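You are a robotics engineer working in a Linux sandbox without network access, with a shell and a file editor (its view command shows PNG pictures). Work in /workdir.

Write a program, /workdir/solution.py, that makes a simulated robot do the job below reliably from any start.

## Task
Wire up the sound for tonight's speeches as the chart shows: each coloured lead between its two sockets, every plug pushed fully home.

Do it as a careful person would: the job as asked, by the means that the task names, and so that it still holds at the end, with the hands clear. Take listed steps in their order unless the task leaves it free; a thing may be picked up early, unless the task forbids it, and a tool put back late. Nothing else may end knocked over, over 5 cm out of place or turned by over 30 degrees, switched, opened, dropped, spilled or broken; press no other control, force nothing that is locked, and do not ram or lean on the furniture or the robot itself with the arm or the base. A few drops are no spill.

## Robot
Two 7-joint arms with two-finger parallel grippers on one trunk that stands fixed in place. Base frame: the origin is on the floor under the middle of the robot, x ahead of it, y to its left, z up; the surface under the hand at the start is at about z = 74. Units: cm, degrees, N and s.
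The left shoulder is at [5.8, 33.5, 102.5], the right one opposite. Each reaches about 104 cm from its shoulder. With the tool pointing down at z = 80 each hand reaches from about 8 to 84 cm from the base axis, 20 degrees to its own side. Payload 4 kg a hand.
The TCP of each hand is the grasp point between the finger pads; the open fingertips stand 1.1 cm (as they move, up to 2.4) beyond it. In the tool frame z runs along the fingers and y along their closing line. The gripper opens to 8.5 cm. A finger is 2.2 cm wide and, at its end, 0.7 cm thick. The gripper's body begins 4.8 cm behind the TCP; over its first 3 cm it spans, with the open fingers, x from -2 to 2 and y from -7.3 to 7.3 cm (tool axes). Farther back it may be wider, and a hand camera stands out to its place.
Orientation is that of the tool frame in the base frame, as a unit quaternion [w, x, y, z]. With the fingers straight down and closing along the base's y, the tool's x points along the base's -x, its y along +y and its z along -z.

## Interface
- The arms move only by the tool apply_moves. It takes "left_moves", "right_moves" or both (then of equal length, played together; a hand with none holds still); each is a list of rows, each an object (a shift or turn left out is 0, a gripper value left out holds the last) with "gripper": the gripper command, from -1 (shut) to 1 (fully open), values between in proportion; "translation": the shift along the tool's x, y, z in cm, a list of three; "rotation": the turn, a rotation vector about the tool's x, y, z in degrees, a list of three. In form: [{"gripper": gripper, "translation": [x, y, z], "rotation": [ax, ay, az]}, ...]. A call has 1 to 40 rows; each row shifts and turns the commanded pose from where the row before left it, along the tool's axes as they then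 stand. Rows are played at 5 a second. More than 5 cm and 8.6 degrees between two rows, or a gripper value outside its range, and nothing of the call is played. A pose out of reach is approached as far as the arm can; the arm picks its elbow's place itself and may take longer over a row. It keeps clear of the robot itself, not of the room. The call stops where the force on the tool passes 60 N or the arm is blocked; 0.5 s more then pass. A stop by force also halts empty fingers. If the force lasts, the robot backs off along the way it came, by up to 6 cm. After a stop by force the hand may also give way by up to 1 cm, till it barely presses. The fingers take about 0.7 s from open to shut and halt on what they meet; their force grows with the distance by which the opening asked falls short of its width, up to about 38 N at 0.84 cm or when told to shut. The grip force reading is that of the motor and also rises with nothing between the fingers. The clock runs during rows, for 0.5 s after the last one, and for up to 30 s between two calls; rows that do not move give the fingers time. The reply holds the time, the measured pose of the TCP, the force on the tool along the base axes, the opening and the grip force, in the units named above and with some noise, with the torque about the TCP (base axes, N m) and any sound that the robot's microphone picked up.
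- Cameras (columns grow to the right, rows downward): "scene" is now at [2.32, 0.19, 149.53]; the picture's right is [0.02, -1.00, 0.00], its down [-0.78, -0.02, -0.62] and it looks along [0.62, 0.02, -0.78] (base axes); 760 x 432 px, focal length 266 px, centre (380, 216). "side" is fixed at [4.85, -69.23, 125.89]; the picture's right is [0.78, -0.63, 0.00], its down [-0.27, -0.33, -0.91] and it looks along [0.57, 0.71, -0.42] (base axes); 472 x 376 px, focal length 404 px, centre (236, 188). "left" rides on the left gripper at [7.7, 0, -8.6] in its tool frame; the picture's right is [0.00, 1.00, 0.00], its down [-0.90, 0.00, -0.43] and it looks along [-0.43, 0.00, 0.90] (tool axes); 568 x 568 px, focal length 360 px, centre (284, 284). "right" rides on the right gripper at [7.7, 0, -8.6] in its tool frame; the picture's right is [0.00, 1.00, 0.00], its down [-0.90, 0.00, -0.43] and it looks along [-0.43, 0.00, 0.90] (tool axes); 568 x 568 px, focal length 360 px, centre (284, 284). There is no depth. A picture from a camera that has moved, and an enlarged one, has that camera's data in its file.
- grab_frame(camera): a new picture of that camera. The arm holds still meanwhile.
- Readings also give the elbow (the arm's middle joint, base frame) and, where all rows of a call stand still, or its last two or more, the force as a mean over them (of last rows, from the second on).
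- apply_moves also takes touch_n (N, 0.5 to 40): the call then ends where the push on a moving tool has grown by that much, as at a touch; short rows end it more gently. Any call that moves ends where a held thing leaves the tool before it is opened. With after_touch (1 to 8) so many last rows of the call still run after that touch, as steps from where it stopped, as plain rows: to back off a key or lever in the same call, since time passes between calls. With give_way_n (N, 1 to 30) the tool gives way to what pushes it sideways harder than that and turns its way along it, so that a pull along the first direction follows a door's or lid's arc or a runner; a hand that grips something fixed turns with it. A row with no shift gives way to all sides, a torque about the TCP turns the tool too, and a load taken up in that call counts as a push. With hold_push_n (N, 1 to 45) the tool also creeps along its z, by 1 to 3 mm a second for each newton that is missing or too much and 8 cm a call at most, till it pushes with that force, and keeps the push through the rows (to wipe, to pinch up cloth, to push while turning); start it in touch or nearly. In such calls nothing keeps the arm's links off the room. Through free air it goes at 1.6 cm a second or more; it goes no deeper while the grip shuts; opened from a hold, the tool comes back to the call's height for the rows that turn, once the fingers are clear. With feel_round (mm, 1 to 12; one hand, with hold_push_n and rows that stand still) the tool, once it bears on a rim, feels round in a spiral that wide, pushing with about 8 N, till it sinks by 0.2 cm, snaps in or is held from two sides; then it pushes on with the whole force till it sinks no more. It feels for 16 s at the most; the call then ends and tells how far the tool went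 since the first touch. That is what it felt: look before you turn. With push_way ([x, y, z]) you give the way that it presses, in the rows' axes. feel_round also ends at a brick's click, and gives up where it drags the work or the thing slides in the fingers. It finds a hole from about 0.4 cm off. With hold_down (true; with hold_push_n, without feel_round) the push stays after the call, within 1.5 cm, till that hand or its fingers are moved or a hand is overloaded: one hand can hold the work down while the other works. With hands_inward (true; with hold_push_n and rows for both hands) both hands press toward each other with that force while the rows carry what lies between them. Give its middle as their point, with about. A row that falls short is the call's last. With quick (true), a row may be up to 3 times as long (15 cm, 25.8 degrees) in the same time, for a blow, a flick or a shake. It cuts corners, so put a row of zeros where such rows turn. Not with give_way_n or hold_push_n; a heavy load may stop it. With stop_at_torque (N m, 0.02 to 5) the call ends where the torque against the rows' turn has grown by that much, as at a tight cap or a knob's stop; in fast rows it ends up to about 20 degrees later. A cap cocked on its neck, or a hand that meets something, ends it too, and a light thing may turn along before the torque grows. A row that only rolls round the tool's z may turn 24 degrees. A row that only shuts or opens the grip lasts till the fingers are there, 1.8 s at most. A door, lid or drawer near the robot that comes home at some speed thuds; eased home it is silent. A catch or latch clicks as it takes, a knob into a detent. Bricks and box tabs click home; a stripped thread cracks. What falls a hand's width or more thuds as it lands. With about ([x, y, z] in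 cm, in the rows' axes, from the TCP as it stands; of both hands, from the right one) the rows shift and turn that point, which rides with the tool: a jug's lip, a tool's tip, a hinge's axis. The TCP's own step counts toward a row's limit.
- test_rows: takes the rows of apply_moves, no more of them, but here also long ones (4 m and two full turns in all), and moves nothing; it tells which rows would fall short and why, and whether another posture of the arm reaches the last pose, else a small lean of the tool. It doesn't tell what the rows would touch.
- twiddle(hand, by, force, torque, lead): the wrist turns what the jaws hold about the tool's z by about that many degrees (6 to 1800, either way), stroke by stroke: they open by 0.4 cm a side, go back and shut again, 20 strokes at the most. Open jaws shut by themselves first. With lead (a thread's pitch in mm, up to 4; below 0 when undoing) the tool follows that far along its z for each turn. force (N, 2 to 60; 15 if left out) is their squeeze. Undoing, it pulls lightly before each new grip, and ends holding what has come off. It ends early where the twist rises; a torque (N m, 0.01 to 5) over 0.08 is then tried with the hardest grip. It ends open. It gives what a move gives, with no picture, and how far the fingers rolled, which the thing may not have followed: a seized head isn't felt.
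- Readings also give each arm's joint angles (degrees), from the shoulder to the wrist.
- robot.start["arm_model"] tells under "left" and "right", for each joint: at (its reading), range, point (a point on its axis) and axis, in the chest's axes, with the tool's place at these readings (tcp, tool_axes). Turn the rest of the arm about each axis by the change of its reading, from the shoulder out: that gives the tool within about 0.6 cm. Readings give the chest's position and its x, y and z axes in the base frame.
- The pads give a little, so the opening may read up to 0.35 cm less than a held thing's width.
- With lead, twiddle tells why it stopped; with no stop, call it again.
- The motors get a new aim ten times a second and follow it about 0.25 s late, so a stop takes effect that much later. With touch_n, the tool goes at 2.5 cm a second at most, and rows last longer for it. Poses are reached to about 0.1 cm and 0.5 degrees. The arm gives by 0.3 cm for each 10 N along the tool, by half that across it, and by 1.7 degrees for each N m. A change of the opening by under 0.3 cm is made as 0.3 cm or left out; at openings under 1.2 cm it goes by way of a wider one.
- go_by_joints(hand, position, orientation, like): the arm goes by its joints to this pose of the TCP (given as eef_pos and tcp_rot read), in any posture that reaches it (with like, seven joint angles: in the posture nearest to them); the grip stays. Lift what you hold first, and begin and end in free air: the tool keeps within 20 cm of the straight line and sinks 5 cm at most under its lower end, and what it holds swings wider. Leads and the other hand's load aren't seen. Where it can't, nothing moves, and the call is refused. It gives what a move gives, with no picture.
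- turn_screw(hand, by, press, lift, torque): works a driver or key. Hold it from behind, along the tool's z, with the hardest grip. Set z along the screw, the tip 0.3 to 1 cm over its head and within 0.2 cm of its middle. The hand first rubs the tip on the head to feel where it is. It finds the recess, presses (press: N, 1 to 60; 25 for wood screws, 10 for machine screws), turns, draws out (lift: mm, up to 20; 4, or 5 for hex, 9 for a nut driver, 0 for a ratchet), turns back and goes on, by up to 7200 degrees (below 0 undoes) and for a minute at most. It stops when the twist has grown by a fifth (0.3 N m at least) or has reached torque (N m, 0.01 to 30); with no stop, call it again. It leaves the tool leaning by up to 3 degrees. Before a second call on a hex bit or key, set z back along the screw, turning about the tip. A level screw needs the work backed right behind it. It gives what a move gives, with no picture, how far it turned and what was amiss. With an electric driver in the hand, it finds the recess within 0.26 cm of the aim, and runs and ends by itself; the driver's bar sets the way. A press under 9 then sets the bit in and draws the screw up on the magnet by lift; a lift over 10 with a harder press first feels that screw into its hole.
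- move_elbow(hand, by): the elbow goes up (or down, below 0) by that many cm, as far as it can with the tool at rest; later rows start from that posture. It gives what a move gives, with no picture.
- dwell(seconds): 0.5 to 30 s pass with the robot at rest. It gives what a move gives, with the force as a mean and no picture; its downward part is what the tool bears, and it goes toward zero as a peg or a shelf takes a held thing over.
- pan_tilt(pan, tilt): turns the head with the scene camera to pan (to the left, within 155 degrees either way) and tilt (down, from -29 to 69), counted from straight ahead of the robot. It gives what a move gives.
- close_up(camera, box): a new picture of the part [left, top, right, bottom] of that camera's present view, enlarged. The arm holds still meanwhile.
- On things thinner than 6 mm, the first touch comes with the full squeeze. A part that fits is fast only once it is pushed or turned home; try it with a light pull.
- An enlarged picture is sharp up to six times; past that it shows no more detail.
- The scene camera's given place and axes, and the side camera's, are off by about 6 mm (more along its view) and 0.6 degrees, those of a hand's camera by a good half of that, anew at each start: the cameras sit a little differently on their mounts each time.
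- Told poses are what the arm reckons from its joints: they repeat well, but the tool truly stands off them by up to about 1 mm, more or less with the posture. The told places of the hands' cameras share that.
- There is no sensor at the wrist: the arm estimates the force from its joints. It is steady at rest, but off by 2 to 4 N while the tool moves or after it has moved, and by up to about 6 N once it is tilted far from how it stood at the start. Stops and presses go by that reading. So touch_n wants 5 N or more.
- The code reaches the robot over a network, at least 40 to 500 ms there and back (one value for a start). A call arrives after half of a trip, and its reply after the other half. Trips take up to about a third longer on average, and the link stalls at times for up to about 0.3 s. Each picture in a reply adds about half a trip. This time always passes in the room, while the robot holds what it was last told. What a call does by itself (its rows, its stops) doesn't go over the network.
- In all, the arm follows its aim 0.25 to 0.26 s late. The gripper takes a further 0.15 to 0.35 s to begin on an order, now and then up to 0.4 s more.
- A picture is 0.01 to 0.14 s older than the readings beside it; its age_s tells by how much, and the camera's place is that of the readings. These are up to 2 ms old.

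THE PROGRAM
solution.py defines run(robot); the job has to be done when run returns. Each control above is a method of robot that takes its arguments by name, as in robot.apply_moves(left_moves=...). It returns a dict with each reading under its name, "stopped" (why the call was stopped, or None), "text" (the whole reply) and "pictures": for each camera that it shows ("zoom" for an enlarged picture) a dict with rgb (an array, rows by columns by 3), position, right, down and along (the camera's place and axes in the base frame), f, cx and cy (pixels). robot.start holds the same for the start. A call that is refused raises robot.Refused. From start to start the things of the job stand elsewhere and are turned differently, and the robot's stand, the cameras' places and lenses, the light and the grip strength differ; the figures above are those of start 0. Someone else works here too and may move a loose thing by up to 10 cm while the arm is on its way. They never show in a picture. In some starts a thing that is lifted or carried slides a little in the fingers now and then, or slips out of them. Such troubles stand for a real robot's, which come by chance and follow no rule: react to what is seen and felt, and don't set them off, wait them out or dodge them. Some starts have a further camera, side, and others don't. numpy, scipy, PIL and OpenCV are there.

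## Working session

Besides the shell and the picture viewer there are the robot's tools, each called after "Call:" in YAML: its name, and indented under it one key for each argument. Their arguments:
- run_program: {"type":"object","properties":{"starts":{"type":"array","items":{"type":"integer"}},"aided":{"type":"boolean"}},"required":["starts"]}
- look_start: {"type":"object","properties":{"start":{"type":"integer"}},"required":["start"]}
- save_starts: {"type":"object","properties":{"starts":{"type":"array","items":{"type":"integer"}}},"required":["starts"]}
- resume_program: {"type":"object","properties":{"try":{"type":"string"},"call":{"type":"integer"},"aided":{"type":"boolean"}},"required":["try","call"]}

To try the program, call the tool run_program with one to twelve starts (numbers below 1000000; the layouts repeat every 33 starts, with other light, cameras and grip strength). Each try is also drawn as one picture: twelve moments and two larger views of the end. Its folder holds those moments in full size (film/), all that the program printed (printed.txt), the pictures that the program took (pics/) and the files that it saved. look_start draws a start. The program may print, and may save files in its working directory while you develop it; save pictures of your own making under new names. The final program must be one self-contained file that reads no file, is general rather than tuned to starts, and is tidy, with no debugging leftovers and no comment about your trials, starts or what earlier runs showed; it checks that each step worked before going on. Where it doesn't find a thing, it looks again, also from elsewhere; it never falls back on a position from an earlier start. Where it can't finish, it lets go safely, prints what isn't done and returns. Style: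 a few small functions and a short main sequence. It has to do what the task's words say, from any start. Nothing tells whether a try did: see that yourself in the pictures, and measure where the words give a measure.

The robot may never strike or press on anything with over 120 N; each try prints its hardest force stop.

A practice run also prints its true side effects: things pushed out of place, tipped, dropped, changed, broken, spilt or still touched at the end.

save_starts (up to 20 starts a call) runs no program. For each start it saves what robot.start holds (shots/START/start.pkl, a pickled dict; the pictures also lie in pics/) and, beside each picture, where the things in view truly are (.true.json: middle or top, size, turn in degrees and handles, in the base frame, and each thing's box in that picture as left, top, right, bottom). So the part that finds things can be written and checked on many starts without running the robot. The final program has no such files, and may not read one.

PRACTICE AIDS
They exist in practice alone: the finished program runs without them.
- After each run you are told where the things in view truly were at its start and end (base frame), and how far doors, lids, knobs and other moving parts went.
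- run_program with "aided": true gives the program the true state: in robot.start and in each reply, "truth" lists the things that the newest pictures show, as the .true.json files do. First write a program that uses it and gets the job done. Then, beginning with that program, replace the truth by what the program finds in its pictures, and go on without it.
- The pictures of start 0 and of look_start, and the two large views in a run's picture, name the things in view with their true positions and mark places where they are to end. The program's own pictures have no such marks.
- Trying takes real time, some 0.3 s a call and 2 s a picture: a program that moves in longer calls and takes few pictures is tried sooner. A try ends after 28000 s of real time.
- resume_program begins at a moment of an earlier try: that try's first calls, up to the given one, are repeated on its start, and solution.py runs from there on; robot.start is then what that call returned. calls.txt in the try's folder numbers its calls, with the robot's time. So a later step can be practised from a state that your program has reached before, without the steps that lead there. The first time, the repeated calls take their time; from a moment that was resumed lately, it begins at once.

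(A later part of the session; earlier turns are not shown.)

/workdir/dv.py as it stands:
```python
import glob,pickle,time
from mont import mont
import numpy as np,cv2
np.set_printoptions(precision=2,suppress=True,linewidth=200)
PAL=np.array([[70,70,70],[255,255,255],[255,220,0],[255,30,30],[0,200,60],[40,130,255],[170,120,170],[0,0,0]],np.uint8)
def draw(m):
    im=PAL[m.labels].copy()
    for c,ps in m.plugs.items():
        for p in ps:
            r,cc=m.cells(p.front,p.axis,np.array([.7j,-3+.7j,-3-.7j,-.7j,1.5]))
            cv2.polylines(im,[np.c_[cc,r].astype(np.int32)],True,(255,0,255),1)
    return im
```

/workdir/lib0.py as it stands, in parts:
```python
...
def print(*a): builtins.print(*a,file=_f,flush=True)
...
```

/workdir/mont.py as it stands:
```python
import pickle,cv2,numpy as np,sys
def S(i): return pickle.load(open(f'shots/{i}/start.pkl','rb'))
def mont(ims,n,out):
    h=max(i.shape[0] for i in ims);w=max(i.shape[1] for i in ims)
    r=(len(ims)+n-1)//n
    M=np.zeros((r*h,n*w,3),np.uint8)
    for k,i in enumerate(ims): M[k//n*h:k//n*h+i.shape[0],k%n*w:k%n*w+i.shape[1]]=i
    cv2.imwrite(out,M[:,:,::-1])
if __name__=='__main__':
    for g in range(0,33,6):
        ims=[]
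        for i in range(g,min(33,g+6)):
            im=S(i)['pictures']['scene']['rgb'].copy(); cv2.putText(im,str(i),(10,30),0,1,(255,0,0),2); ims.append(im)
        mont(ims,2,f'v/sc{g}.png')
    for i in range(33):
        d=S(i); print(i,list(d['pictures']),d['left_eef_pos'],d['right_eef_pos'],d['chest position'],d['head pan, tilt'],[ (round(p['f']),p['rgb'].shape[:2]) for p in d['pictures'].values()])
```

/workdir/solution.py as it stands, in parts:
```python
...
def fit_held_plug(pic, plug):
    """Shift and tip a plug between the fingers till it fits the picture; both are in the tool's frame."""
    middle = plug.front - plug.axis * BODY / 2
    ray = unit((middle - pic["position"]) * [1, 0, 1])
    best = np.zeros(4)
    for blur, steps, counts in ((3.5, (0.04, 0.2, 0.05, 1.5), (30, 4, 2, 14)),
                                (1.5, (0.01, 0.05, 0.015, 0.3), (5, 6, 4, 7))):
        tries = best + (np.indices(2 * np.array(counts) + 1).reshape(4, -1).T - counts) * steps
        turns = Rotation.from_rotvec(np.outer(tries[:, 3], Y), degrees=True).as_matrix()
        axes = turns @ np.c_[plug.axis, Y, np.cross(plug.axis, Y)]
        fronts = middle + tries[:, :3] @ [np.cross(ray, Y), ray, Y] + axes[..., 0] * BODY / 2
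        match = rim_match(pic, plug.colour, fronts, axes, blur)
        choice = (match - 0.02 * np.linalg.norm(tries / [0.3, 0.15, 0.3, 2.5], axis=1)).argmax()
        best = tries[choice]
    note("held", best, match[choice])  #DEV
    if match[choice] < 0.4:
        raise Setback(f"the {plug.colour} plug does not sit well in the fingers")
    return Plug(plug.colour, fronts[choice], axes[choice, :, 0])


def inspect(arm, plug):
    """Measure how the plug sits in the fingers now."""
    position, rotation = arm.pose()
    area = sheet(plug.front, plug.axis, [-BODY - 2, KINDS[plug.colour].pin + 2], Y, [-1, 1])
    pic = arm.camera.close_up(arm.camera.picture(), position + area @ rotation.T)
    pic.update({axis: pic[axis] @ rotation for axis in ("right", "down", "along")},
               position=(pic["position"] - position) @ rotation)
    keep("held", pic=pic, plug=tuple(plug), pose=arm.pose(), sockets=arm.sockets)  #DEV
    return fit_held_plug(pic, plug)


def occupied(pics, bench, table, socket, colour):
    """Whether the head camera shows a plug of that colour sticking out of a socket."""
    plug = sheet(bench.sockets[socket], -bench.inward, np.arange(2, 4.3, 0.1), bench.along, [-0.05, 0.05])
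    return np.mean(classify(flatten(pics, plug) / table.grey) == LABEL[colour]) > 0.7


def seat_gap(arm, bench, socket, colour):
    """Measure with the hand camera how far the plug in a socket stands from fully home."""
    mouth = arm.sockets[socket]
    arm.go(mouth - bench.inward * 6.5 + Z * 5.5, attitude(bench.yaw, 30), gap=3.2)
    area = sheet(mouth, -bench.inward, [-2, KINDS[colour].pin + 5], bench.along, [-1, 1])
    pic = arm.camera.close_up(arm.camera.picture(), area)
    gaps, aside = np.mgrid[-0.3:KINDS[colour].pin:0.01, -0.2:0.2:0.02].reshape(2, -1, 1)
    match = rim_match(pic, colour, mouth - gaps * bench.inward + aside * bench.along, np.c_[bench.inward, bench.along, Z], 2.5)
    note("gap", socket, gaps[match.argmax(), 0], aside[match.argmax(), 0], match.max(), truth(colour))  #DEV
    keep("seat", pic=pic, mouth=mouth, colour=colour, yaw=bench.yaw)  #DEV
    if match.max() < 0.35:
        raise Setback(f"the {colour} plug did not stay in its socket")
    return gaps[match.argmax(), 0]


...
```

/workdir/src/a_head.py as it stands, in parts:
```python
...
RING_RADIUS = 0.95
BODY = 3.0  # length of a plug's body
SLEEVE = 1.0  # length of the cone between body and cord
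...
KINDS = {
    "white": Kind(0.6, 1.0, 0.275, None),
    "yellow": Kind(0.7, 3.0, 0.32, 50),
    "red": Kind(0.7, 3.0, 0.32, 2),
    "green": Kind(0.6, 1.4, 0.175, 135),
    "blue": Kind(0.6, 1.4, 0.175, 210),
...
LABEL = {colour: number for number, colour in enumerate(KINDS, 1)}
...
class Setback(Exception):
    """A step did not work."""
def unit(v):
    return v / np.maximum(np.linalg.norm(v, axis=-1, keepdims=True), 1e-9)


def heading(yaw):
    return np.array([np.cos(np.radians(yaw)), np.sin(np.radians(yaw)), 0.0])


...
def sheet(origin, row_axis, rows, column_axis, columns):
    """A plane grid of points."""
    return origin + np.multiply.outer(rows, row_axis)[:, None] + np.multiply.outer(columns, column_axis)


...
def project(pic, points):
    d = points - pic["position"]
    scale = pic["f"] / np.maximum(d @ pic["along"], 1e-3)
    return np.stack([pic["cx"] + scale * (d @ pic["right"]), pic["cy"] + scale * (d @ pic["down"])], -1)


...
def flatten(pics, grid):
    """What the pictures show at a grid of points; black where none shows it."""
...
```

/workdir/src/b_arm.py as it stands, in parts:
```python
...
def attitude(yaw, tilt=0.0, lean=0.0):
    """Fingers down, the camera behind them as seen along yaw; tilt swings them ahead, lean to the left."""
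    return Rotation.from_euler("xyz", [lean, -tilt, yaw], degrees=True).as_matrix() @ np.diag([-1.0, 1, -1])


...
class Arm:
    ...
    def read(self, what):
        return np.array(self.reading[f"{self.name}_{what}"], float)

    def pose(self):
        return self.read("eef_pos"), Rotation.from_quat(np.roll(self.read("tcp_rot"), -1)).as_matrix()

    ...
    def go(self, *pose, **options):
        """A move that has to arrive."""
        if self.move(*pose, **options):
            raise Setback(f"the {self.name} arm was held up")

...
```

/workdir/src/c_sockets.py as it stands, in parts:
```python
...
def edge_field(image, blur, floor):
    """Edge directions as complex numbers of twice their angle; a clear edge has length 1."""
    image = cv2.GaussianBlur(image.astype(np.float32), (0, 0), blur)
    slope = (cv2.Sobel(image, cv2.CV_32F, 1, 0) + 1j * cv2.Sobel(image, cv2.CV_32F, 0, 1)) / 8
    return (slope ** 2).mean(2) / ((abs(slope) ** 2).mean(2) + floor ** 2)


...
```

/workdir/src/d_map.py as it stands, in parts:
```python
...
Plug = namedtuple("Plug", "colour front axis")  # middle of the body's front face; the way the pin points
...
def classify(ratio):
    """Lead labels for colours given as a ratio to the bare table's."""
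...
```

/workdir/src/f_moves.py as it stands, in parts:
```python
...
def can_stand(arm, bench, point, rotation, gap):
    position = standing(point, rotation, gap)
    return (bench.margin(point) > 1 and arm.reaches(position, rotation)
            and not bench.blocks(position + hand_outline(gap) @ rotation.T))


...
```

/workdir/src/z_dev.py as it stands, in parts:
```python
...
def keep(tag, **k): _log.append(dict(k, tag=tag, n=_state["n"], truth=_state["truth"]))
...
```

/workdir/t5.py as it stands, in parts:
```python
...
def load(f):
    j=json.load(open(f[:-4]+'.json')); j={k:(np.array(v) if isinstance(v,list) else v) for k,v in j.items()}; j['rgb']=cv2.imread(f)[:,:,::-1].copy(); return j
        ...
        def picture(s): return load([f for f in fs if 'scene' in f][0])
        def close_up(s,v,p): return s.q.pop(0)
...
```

View /workdir/v/a.png

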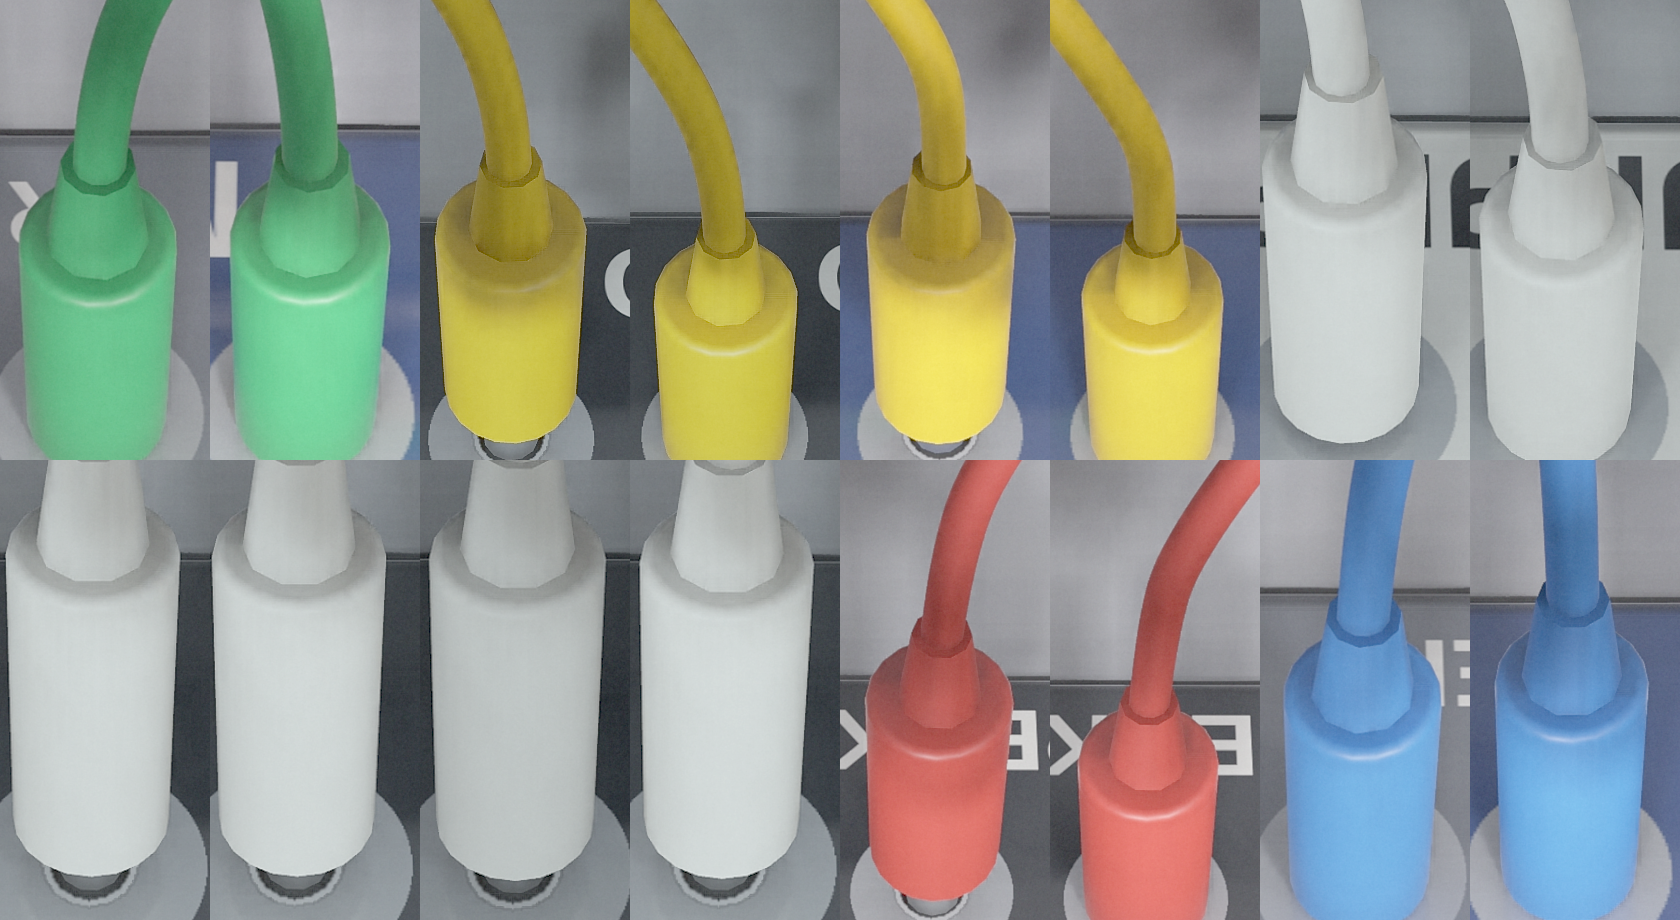

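```bash
cd /workdir && cp -r src src_v1 && cat > src/e_hand.py <<'EOF'
# ---------------------------------------------------------------- plugs in the fingers and in the sockets

Arc = namedtuple("Arc", "ahead radius first last count")  # part of a circle round an axis, to both sides of its top


def plug_rims(colour):
    """The rims of a plug that show from behind and above."""
    radius, pin, pin_radius, _ = KINDS[colour]
    return [Arc(-BODY - SLEEVE - 0.02, 0.27, 0, 100, 5), Arc(0.03 - BODY, radius - 0.01, 80, 135, 10),
            Arc(-0.05, radius, 0, 65, 10), Arc(pin - 0.1, pin_radius - 0.035, 0, 70, 5 if pin > 2 else 2)]


def rim_match(pic, arcs, origins, axes, blur):
    """For each pose (origin; axes ahead, aside and up), how well the arcs lie on edges in the picture (1 at most)."""
    ahead, radius, angle = np.array([(arc.ahead, arc.radius, side * angle) for arc in arcs for side in (-1, 1)
                                     for angle in np.radians(np.linspace(arc.first, arc.last, arc.count))]).T
    pixels, onward = (project(pic, origins[:, None] + np.c_[ahead, radius * np.sin(a), radius * np.cos(a)]
                              @ axes.swapaxes(-1, -2)) for a in (angle, angle + 0.01))
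    edges = edge_field(np.sqrt(pic["rgb"] + 4.0), blur, 0.06 / blur ** 0.5)
    column, row = np.clip(pixels.astype(int), 0, np.array(edges.shape[::-1]) - 1).T
    return -(edges[row, column].T * np.exp(-2j * np.angle((onward - pixels) @ [1, 1j]))).real.mean(1)


def fit_held_plug(pic, plug):
    """Shift and tip a plug between the fingers till it fits the picture; both are in the tool's frame."""
    middle, frame = plug.front - plug.axis * BODY / 2, np.c_[plug.axis, Y, np.cross(plug.axis, Y)]
    ray = unit((middle - pic["position"]) * [1, 0, 1])
    best = np.zeros(4)
    for blur, steps, counts in ((3.5, (0.04, 0.2, 0.05, 1.5), (30, 5, 2, 14)),
                                (1.5, (0.01, 0.05, 0.015, 0.3), (5, 6, 4, 7))):
        tries = best + (np.indices(2 * np.array(counts) + 1).reshape(4, -1).T - counts) * steps
        axes = Rotation.from_rotvec(np.outer(tries[:, 3], Y), degrees=True).as_matrix() @ frame
        shifts = tries[:, :3] @ [np.cross(ray, Y), ray, Y]
        fronts = middle + shifts + axes[..., 0] * BODY / 2
        match = rim_match(pic, plug_rims(plug.colour), fronts, axes, blur)
        surprise = np.linalg.norm(np.c_[shifts @ frame, tries[:, 3]] / PRIOR, axis=1)
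        choice = (match - WEIGHT * np.log1p(surprise)).argmax()
        best = tries[choice]
    note("held", shifts[choice] @ frame, best[3], match[choice])  #DEV
    if match[choice] < 0.4:
        raise Setback(f"the {plug.colour} plug does not sit well in the fingers")
    return Plug(plug.colour, fronts[choice], axes[choice, :, 0])


def inspect(arm, plug):
    """Measure how the plug sits in the fingers now."""
    position, rotation = arm.pose()
    area = sheet(plug.front, plug.axis, [-BODY - 2, KINDS[plug.colour].pin + 2], Y, [-1, 1])
    pic = arm.camera.close_up(arm.camera.picture(), position + area @ rotation.T)
    pic.update({axis: pic[axis] @ rotation for axis in ("right", "down", "along")},
               position=(pic["position"] - position) @ rotation)
    keep("held", pic=pic, plug=tuple(plug), pose=arm.pose(), sockets=arm.sockets)  #DEV
    return fit_held_plug(pic, plug)


def occupied(pics, bench, table, socket, colour):
    """Whether the head camera shows a plug of that colour sticking out of a socket."""
    plug = sheet(bench.sockets[socket], -bench.inward, np.arange(2, 4.3, 0.1), bench.along, [-0.05, 0.05])
    return np.mean(classify(flatten(pics, plug) / table.grey) == LABEL[colour]) > 0.7


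def measure_gap(pic, bench, mouth, colour):
    """Find a socket's ring in a picture, and from there how far its plug stands out."""
    axes = np.c_[bench.inward, bench.along, Z]
    steps = np.arange(-0.35, 0.35, 0.01)
    mouths = sheet(mouth, Z, steps, bench.along, steps).reshape(-1, 3)
    note("ring", mouths[rim_match(pic, [Arc(0, RING_RADIUS, 2, 110, 20)], mouths, axes, 2).argmax()] - mouth, rim_match(pic, [Arc(0, RING_RADIUS, 2, 110, 20)], mouths, axes, 2).max())  #DEV
    mouth = mouths[rim_match(pic, [Arc(0, RING_RADIUS, 2, 110, 20)], mouths, axes, 2).argmax()]
    fronts = sheet(mouth, -bench.inward, np.arange(-0.2, KINDS[colour].pin, 0.01), bench.along, steps[25:46]).reshape(-1, 3)
    match = rim_match(pic, plug_rims(colour)[:-1], fronts, axes, 3)
    note("gap", (mouth - fronts[match.argmax()]) @ bench.inward, match.max(), truth(colour))  #DEV
    if match.max() < 0.35:
        raise Setback(f"the {colour} plug did not stay in its socket")
    return (mouth - fronts[match.argmax()]) @ bench.inward


def seat_gap(arm, bench, socket, colour):
    """Measure with the hand camera how far the plug in a socket stands from fully home."""
    mouth = arm.sockets[socket]
    arm.go(mouth - bench.inward * 5 + Z * 7, attitude(bench.yaw, 15), gap=3.2)
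    area = sheet(mouth, -bench.inward, [-2, KINDS[colour].pin + 5], bench.along, [-1, 1])
    pic = arm.camera.close_up(arm.camera.picture(), area)
    keep("seat", pic=pic, mouth=mouth, colour=colour, yaw=bench.yaw)  #DEV
    return measure_gap(pic, bench, mouth, colour)


EOF
cat > t9.py <<'EOF'
from dv import *
import sys
from multiprocessing import Pool
for f in ('a_head','b_arm','c_sockets','d_map','e_hand'): exec(open(f'src/{f}.py').read())
N=[]
def note(*a): N.append(a)
truth=lambda c:''
E=[];S=[]
for d in sorted(glob.glob('runs/'+sys.argv[1])):
    for e in pickle.load(open(d+'/log.pkl','rb')):
        if e['tag']=='held':
            p=Plug(*e['plug']); at,R=e['pose']; c=at+R@(p.front+p.axis*(KINDS[p.colour].pin-4)/2)
            E.append((e,p,min([t for t in e['truth'] if t['name']==p.colour+' plug'],key=lambda t:np.linalg.norm(t['centre']-c))))
        if e['tag']=='seat': S.append(e)
def seat(e):
    class B: inward=heading(e['yaw']); along=heading(e['yaw']+90)
    T=min([t for t in e['truth'] if t['name']==e['colour']+' plug'],key=lambda t:np.linalg.norm(t['centre']-e['mouth']))
    try: g=measure_gap(e['pic'],B,e['mouth'],e['colour'])
    except Setback: g=9
    return e['mouth'][0]-T['centre'][0]+(KINDS[e['colour']].pin-4)/2,g,N[-2][2],N[-1][2],LABEL[e['colour']]
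def held(a):
    global PRIOR,WEIGHT
    i,PRIOR,WEIGHT=a; e,p,T=E[i]; q=fit_held_plug(e['pic'],p); at,R=e['pose']; pin=KINDS[p.colour].pin
    c=at+R@(q.front+q.axis*(pin-4)/2); pitch=np.degrees(np.arcsin((R@q.axis)[2])); d=c-T['centre']; dp=pitch-(T['tilt']-90)
    return (*d,dp,d[2]+np.radians(dp)*(pin+4)/2,N[-1][-1])
with Pool(8) as P:
    r=np.array(P.map(seat,S)); h=r[:,0]<.15
    for l in range(1,6): m=h&(r[:,4]==l); print(l,m.sum(),r[m,1].mean().round(3),r[m,1].std().round(3),r[m,1].max().round(3),r[m,2].min().round(2),r[m,3].min().round(2))
    print(r[~h].T.round(2))
    for pr,w in (([.4,.3,.06,1],.02),([.4,.3,.06,1],.05),([.4,.3,.06,1],.08),([.4,.3,.04,.6],.08),([.4,.3,.06,1],.12)):
        r=np.array(P.map(held,[(i,pr,w) for i in range(len(E))])); print(pr,w,len(r),r.mean(0).round(2),r.std(0).round(3),abs(r).max(0).round(2),r[:,-1].min().round(2))
EOF
nproc; OMP_NUM_THREADS=1 timeout 560 python3 t9.py '01[34]*'; grep -h "\] down" runs/01[34]*/out.txt | awk '{print $3}' | sort -n | tr '\n' ' '
```

```text
2
1 26 -0.033 0.06 0.13 0.76 0.65
2 28 0.004 0.039 0.07 0.7 0.91
3 17 -0.007 0.066 0.07 0.76 0.83
4 18 -0.043 0.057 0.04 0.72 0.9
5 8 -0.004 0.098 0.15 0.74 0.74
[[ 0.41  0.28  0.28  0.28  0.28  0.2   0.2   0.2   0.2   1.13  0.63  0.43  0.23  0.23  0.23  1.04  0.26  0.26  0.26  0.26  0.2   0.2   0.2   0.2   0.2   0.2   0.2   0.2   0.2   0.2   0.2   0.23
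   0.23  0.23  0.23  0.2   0.2   0.2   0.2   0.2   0.2   0.2   0.2   0.2   0.2   0.2   0.23  0.23  0.23  0.23  0.2   0.2   0.2   0.2   0.2   0.2   0.2   0.2   0.23  0.23  0.23  0.23  0.2   0.2
   0.2   0.2   1.28  0.93  0.23  0.52  0.52  0.52  0.52  1.14  1.24  1.04  1.23  1.13  1.07  1.27  1.19  1.09]
 [-0.1   0.05  0.16  0.14  0.15  0.01  0.04  0.05  0.02  1.13  0.66  0.32  0.11 -0.01 -0.01  1.11  0.05  0.04  0.06  0.1   0.04  0.03  0.03  0.06  0.08  0.06  0.03  0.01  0.05  0.01  0.04  0.04
   0.03  0.05  0.06  0.03  0.04  0.07  0.05  0.06  0.1   0.09  0.07  0.07  0.06  0.03  0.02  0.09  0.1   0.07  0.06  0.04  0.08  0.1   0.1   0.11  0.09  0.05  0.06  0.08  0.07  0.09  0.07  0.02
   0.08  0.06  1.19  1.01  0.3   0.46  0.94  0.89  0.92  0.98  1.05  0.78  0.91  1.09  1.14  1.33  1.18  1.18]
 [ 0.98  0.93  0.92  0.93  0.93  0.94  0.99  0.91  0.87  0.99  0.99  0.99  0.99  0.98  0.98  0.88  0.95  0.94  0.95  0.94  0.91  0.97  0.99  0.99  0.99  0.99  0.99  0.91  0.99  0.97  0.99  0.99
   0.99  0.99  0.99  0.99  0.95  0.99  0.98  0.99  0.98  0.83  0.93  0.94  0.85  0.88  0.88  0.99  0.99  0.99  0.99  0.83  0.92  0.96  0.98  0.88  0.85  0.84  0.93  0.99  0.81  0.99  0.76  0.81
   0.91  0.95  0.78  0.98  0.98  0.83  0.83  0.77  0.83  1.    0.86  0.74  0.69  0.75  0.99  0.99  0.76  0.74]
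 [ 0.62  0.88  0.71  0.7   0.67  0.76  0.81  0.78  0.79  0.9   0.94  0.85  0.83  0.87  0.87  0.9   0.89  0.88  0.89  0.85  0.82  0.81  0.83  0.78  0.79  0.81  0.84  0.81  0.8   0.79  0.82  0.87
   0.87  0.86  0.87  0.8   0.79  0.8   0.77  0.81  0.71  0.71  0.75  0.75  0.77  0.8   0.87  0.85  0.85  0.86  0.8   0.76  0.76  0.72  0.71  0.7   0.71  0.78  0.87  0.85  0.85  0.85  0.74  0.66
   0.72  0.74  0.92  0.93  0.58  0.6   0.59  0.59  0.61  0.9   0.87  0.9   0.89  0.93  0.93  0.93  0.91  0.92]
 [ 1.    5.    5.    5.    5.    5.    5.    5.    5.    2.    2.    3.    3.    3.    3.    3.    4.    4.    4.    4.    5.    5.    5.    5.    5.    5.    5.    5.    5.    5.    5.    3.
   3.    3.    3.    5.    5.    5.    5.    5.    5.    5.    5.    5.    5.    5.    3.    3.    3.    3.    5.    5.    5.    5.    5.    5.    5.    5.    3.    3.    3.    3.    5.    5.
   5.    5.    2.    2.    1.    1.    1.    1.    1.    3.    3.    3.    2.    2.    2.    2.    3.    3.  ]]
-0.08 -0.07 -0.07 -0.07 -0.06 -0.06 -0.06 -0.06 -0.06 -0.06 -0.05 -0.05 -0.05 -0.05 -0.05 -0.05 -0.05 -0.05 -0.05 -0.05 -0.05 -0.05 -0.04 -0.04 -0.04 -0.04 -0.04 -0.04 -0.04 -0.04 -0.04 -0.03 -0.03 -0.03 -0.03 -0.03 -0.03 -0.03 -0.03 -0.03 -0.03 -0.02 -0.02 -0.02 -0.01 -0.0 -0.0 -0.0 0.0 0.0 0.01 0.01 0.02 0.02 0.03 0.03 0.04 0.05 0.11 0.15 0.15 0.18 0.18 0.21 0.25 0.29 0.32 0.32 0.32 0.37 
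```

```bash
cd /workdir && grep -h "\] gap [01] " runs/014_start0/out.txt runs/013_start8/out.txt | cut -c1-150 | head -8; grep -h "aligned" runs/014_start0/out.txt | cut -c1-70; python3 - <<'EOF'
import re
s=open('t9.py').read()
s=s.replace("with Pool(8) as P:","with Pool(2) as P:\n  if 's' in sys.argv[2]:").replace("    for pr,w in (([.4,.3,.06,1],.02),([.4,.3,.06,1],.05),([.4,.3,.06,1],.08),([.4,.3,.04,.6],.08),([.4,.3,.06,1],.12)):","  if 'h' in sys.argv[2]:\n    for pr,w in (([.4,.3,.06,1],.02),([.4,.3,.06,1],.06),([.4,.3,.06,1],.12)):")
s=s.replace("r[:,-1].min().round(2))","r[:,-1].min().round(2),flush=True)")
open('t9.py','w').write(s)
EOF
time OMP_NUM_THREADS=1 timeout 570 python3 t9.py '01[34]*' h
```

```text
[105] gap 0 0.02 -0.14 0.6 [([62.6, 40.4, 77.4], 96.0, 85), ([55.2, 9.9, 74.6], 20.0, 90)]
[121] gap 0 -0.1 0.02 0.54 [([62.9, 40.5, 77.3], 93.0, 87), ([55.2, 9.9, 74.6], 20.0, 90)]
[158] gap 1 0.08 0.02 0.78 [([62.9, 40.5, 77.2], 91.0, 89), ([63.0, 30.0, 77.2], 89.0, 90)]
[802] gap 0 0.06 0.02 0.71 [([62.9, 40.5, 77.2], 91.0, 90), ([63.0, 30.0, 77.2], 90.0, 90)]
[805] gap 1 0.08 0.0 0.79 [([62.9, 40.5, 77.2], 91.0, 90), ([63.0, 30.0, 77.2], 90.0, 90)]
[907] gap 0 0.06 0.0 0.73 [([62.9, 40.5, 77.2], 91.0, 90), ([63.0, 30.0, 77.2], 90.0, 90)]
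[910] gap 1 0.07 0.0 0.76 [([62.9, 40.5, 77.2], 91.0, 90), ([63.0, 30.0, 77.2], 90.0, 90)]
[1020] gap 0 0.04 0.0 0.73 [([62.9, 40.5, 77.2], 91.0, 90), ([63.0, 30.0, 77.2], 90.0, 90)]
[93] aligned [61.28 40.45 77.32] [64.51 40.49 77.28] [([61.2, 40.5, 77
[145] aligned [61.31 29.98 77.23] [64.52 29.99 77.27] [([62.9, 40.5, 7
[197] aligned [ 61.37 -36.16  77.39] [ 64.78 -36.15  77.43] [([45.6, 1
[316] aligned [61.34 -5.35 77.42] [64.7  -5.37 77.41] [([61.2, -5.3, 7
[426] aligned [60.37 23.04 77.31] [64.53 23.   77.26] [([60.4, 23.0, 7
[488] aligned [60.33 12.48 77.27] [64.53 12.5  77.25] [([64.0, 23.0, 7
[530] aligned [ 60.52 -17.92  77.45] [ 64.73 -17.91  77.42] [([46.7, 1
[615] aligned [60.39  0.5  77.26] [64.54  0.49 77.24] [([60.4, 0.5, 77
[678] aligned [ 61.35 -29.7   77.36] [ 64.76 -29.7   77.42] [([50.3, 2
[780] aligned [61.08  6.42 77.27] [64.54  6.49 77.24] [([61.1, 6.4, 77
[0.4, 0.3, 0.06, 1] 0.02 48 [ 0.07  0.01  0.03 -0.16  0.02  0.87] [0.1  0.05 0.1  2.29 0.11 0.06] [ 0.33  0.12  0.34 15.05  0.47  0.94] 0.66
[0.4, 0.3, 0.06, 1] 0.06 48 [0.09 0.01 0.01 0.21 0.03 0.86] [0.07 0.05 0.08 0.55 0.07 0.06] [0.27 0.12 0.34 1.54 0.27 0.94] 0.68
[0.4, 0.3, 0.06, 1] 0.12 48 [0.1  0.01 0.01 0.25 0.02 0.86] [0.07 0.05 0.06 0.46 0.06 0.06] [0.31 0.12 0.18 1.19 0.24 0.94] 0.64
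real	1m4.333s
user	1m38.742s
sys	0m24.089s
```

```bash
cd /workdir && python3 - <<'EOF'
s=open('src/e_hand.py').read()
s=s.replace("PRIOR","[0.4, 0.3, 0.06, 1]").replace("WEIGHT","0.08")
a=s.index("def measure_gap"); b=s.index("def seat_gap")
s=s[:a]+'''def measure_gap(pic, bench, mouth, colour):
    """Find a socket's ring in a picture, and from there how far the front of its plug stands off."""
    kind, axes = KINDS[colour], np.c_[bench.inward, bench.along, Z]
    steps = np.arange(-0.35, 0.35, 0.01)
    mouths = sheet(mouth, Z, steps, bench.along, steps).reshape(-1, 3)
    note("ring", mouths[rim_match(pic, [Arc(0, RING_RADIUS, 2, 110, 20)], mouths, axes, 2).argmax()] - mouth, rim_match(pic, [Arc(0, RING_RADIUS, 2, 110, 20)], mouths, axes, 2).max())  #DEV
    mouth = mouths[rim_match(pic, [Arc(0, RING_RADIUS, 2, 110, 20)], mouths, axes, 2).argmax()]
    fronts = sheet(mouth, -bench.inward, np.arange(-0.2, 0.8 * kind.pin, 0.01), bench.along, steps / 3).reshape(-1, 3)
    match = rim_match(pic, [Arc(-0.05, kind.radius, 2, 80, 20)], fronts, axes, 2)
    note("gap", (mouth - fronts[match.argmax()]) @ bench.inward, match.max(), truth(colour))  #DEV
    if match.max() < 0.5:
        raise Setback(f"the {colour} plug did not stay in its socket")
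    return (mouth - fronts[match.argmax()]) @ bench.inward


'''+s[b:]
open('src/e_hand.py','w').write(s)
EOF
sed -i 's/h=r\[:,0\]<.15/h=r[:,0]<.29/' t9.py; OMP_NUM_THREADS=1 timeout 570 python3 t9.py '01[34]*' s; awk '/^   9[3-9] |^   1[01][0-9] /' runs/014_start0/out.txt | cut -c1-130
```

```text
1 27 -0.029 0.076 0.32 0.76 0.98
2 28 -0.04 0.037 0.01 0.7 0.98
3 32 -0.043 0.043 0.04 0.76 0.97
4 22 -0.055 0.032 -0.01 0.72 0.95
5 50 -0.034 0.031 0.05 0.74 0.95
[[0.41 1.13 0.63 0.43 1.04 1.28 0.93 0.52 0.52 0.52 0.52 1.14 1.24 1.04 1.23 1.13 1.07 1.27 1.19 1.09]
 [0.18 1.13 0.61 0.21 1.09 1.17 1.   0.79 0.78 0.79 0.79 1.04 1.07 0.85 0.99 1.05 1.16 1.3  1.15 1.16]
 [0.98 0.99 0.99 0.99 0.88 0.78 0.98 0.83 0.83 0.77 0.83 1.   0.86 0.74 0.69 0.75 0.99 0.99 0.76 0.74]
 [0.99 0.97 0.98 0.98 0.94 0.96 0.97 0.65 0.69 0.74 0.77 0.95 0.96 0.96 0.97 0.97 0.97 0.98 0.94 0.95]
 [1.   2.   2.   3.   3.   2.   2.   1.   1.   1.   1.   3.   3.   3.   2.   2.   2.   2.   3.   3.  ]]
   93 t168.6 l 4r [60.85, 40.46, 79.66] y0.4 t6.7 F [-0.7, -1.6, 0.3] g 1.21 
   94 t186.5 l 3r feel_round=4 hold_push_n=11 [62.28, 40.15, 79.9] y0.6 t6.3 F [-5.6, 3.2, 0.1] g 1.23  the left tool went since t
   95 t187.4 l 1r [62.29, 40.16, 79.92] y0.4 t6.1 F [-7.5, 1.8, 1.0] g 1.23 
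   96 t188.4 l 1r [62.31, 40.18, 79.93] y0.4 t5.9 F [-11.2, 1.6, 1.9] g 1.23 
   97 t189.4 l 1r [62.32, 40.19, 79.94] y0.6 t5.9 F [-15.2, -0.1, 2.9] g 1.21 
   98 t190.3 l 1r [62.37, 40.2, 79.92] y0.4 t6.0 F [-19.8, -0.6, 3.9] g 1.21 
   99 t191.2 l 1r [62.37, 40.23, 79.92] y0.6 t6.1 F [-21.4, -0.8, 3.8] g 1.21 
   100 t192.1 l 1r [62.39, 40.22, 79.92] y0.6 t5.7 F [-24.5, -0.8, 4.0] g 1.21 
   101 t193.5 l 3r [62.4, 40.23, 79.92] y0.6 t5.5 F [-7.2, 3.1, 0.7] g 1.21 
   102 t195.2 l 1r [62.4, 40.23, 79.93] y0.6 t5.6 F [-0.3, -1.5, 1.4] g 2.55 
   103 t197.4 l 4r [58.3, 40.17, 82.91] y0.0 t30.3 F [-0.3, -1.5, -0.5] g 3.17 
   106 t200.7 l 5r touch_n=12 [59.59, 40.15, 78.62] y-0.1 t30.3 F [-1.6, -1.8, 0.2] g 3.17 
   107 t201.6 l 1r [59.33, 40.31, 78.62] y-0.1 t30.3 F [-0.3, -0.7, 1.5] g 3.17 
   108 t202.6 l 1r [59.18, 40.46, 78.5] y-0.1 t30.3 F [0.7, -1.7, 1.1] g 3.17 
   109 t204.1 l 1r [59.09, 40.44, 78.41] y0.1 t30.1 F [-1.6, -0.9, 1.1] g 0.73 
   110 t205.0 l 1r [59.09, 40.44, 78.42] y-0.1 t30.0 F [-5.3, -0.7, 1.3] g 0.73 
   111 t206.0 l 1r [59.09, 40.44, 78.42] y0.1 t29.9 F [-9.5, -0.4, 2.0] g 0.73 
   112 t207.2 l 1r [59.09, 40.44, 78.38] y0.3 t30.3 F [-13.1, -0.9, 2.4] g 0.73 
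   113 t208.1 l 1r [59.1, 40.45, 78.38] y0.2 t30.0 F [-16.7, -1.3, 1.6] g 0.73 
   114 t209.1 l 1r [59.34, 40.5, 78.28] y-0.3 t29.8 F [-17.5, -1.4, 0.5] g 0.73  heard: snap
   115 t210.1 l 1r [59.45, 40.47, 78.26] y0.1 t30.0 F [-20.0, -1.3, 1.2] g 0.73 
   116 t211.0 l 1r [59.45, 40.48, 78.27] y0.1 t29.9 F [-21.5, -1.2, 0.8] g 0.73 
   117 t212.1 l 2r [59.45, 40.45, 78.25] y0.3 t30.0 F [-8.9, 2.2, 1.5] g 0.73 
   118 t213.9 l 1r [59.46, 40.46, 78.27] y0.4 t30.0 F [-0.6, -0.5, 0.8] g 2.6 
   119 t215.5 l 2r [58.39, 40.15, 82.85] y-0.0 t30.5 F [-0.1, -1.2, -0.6] g 3.19 
```

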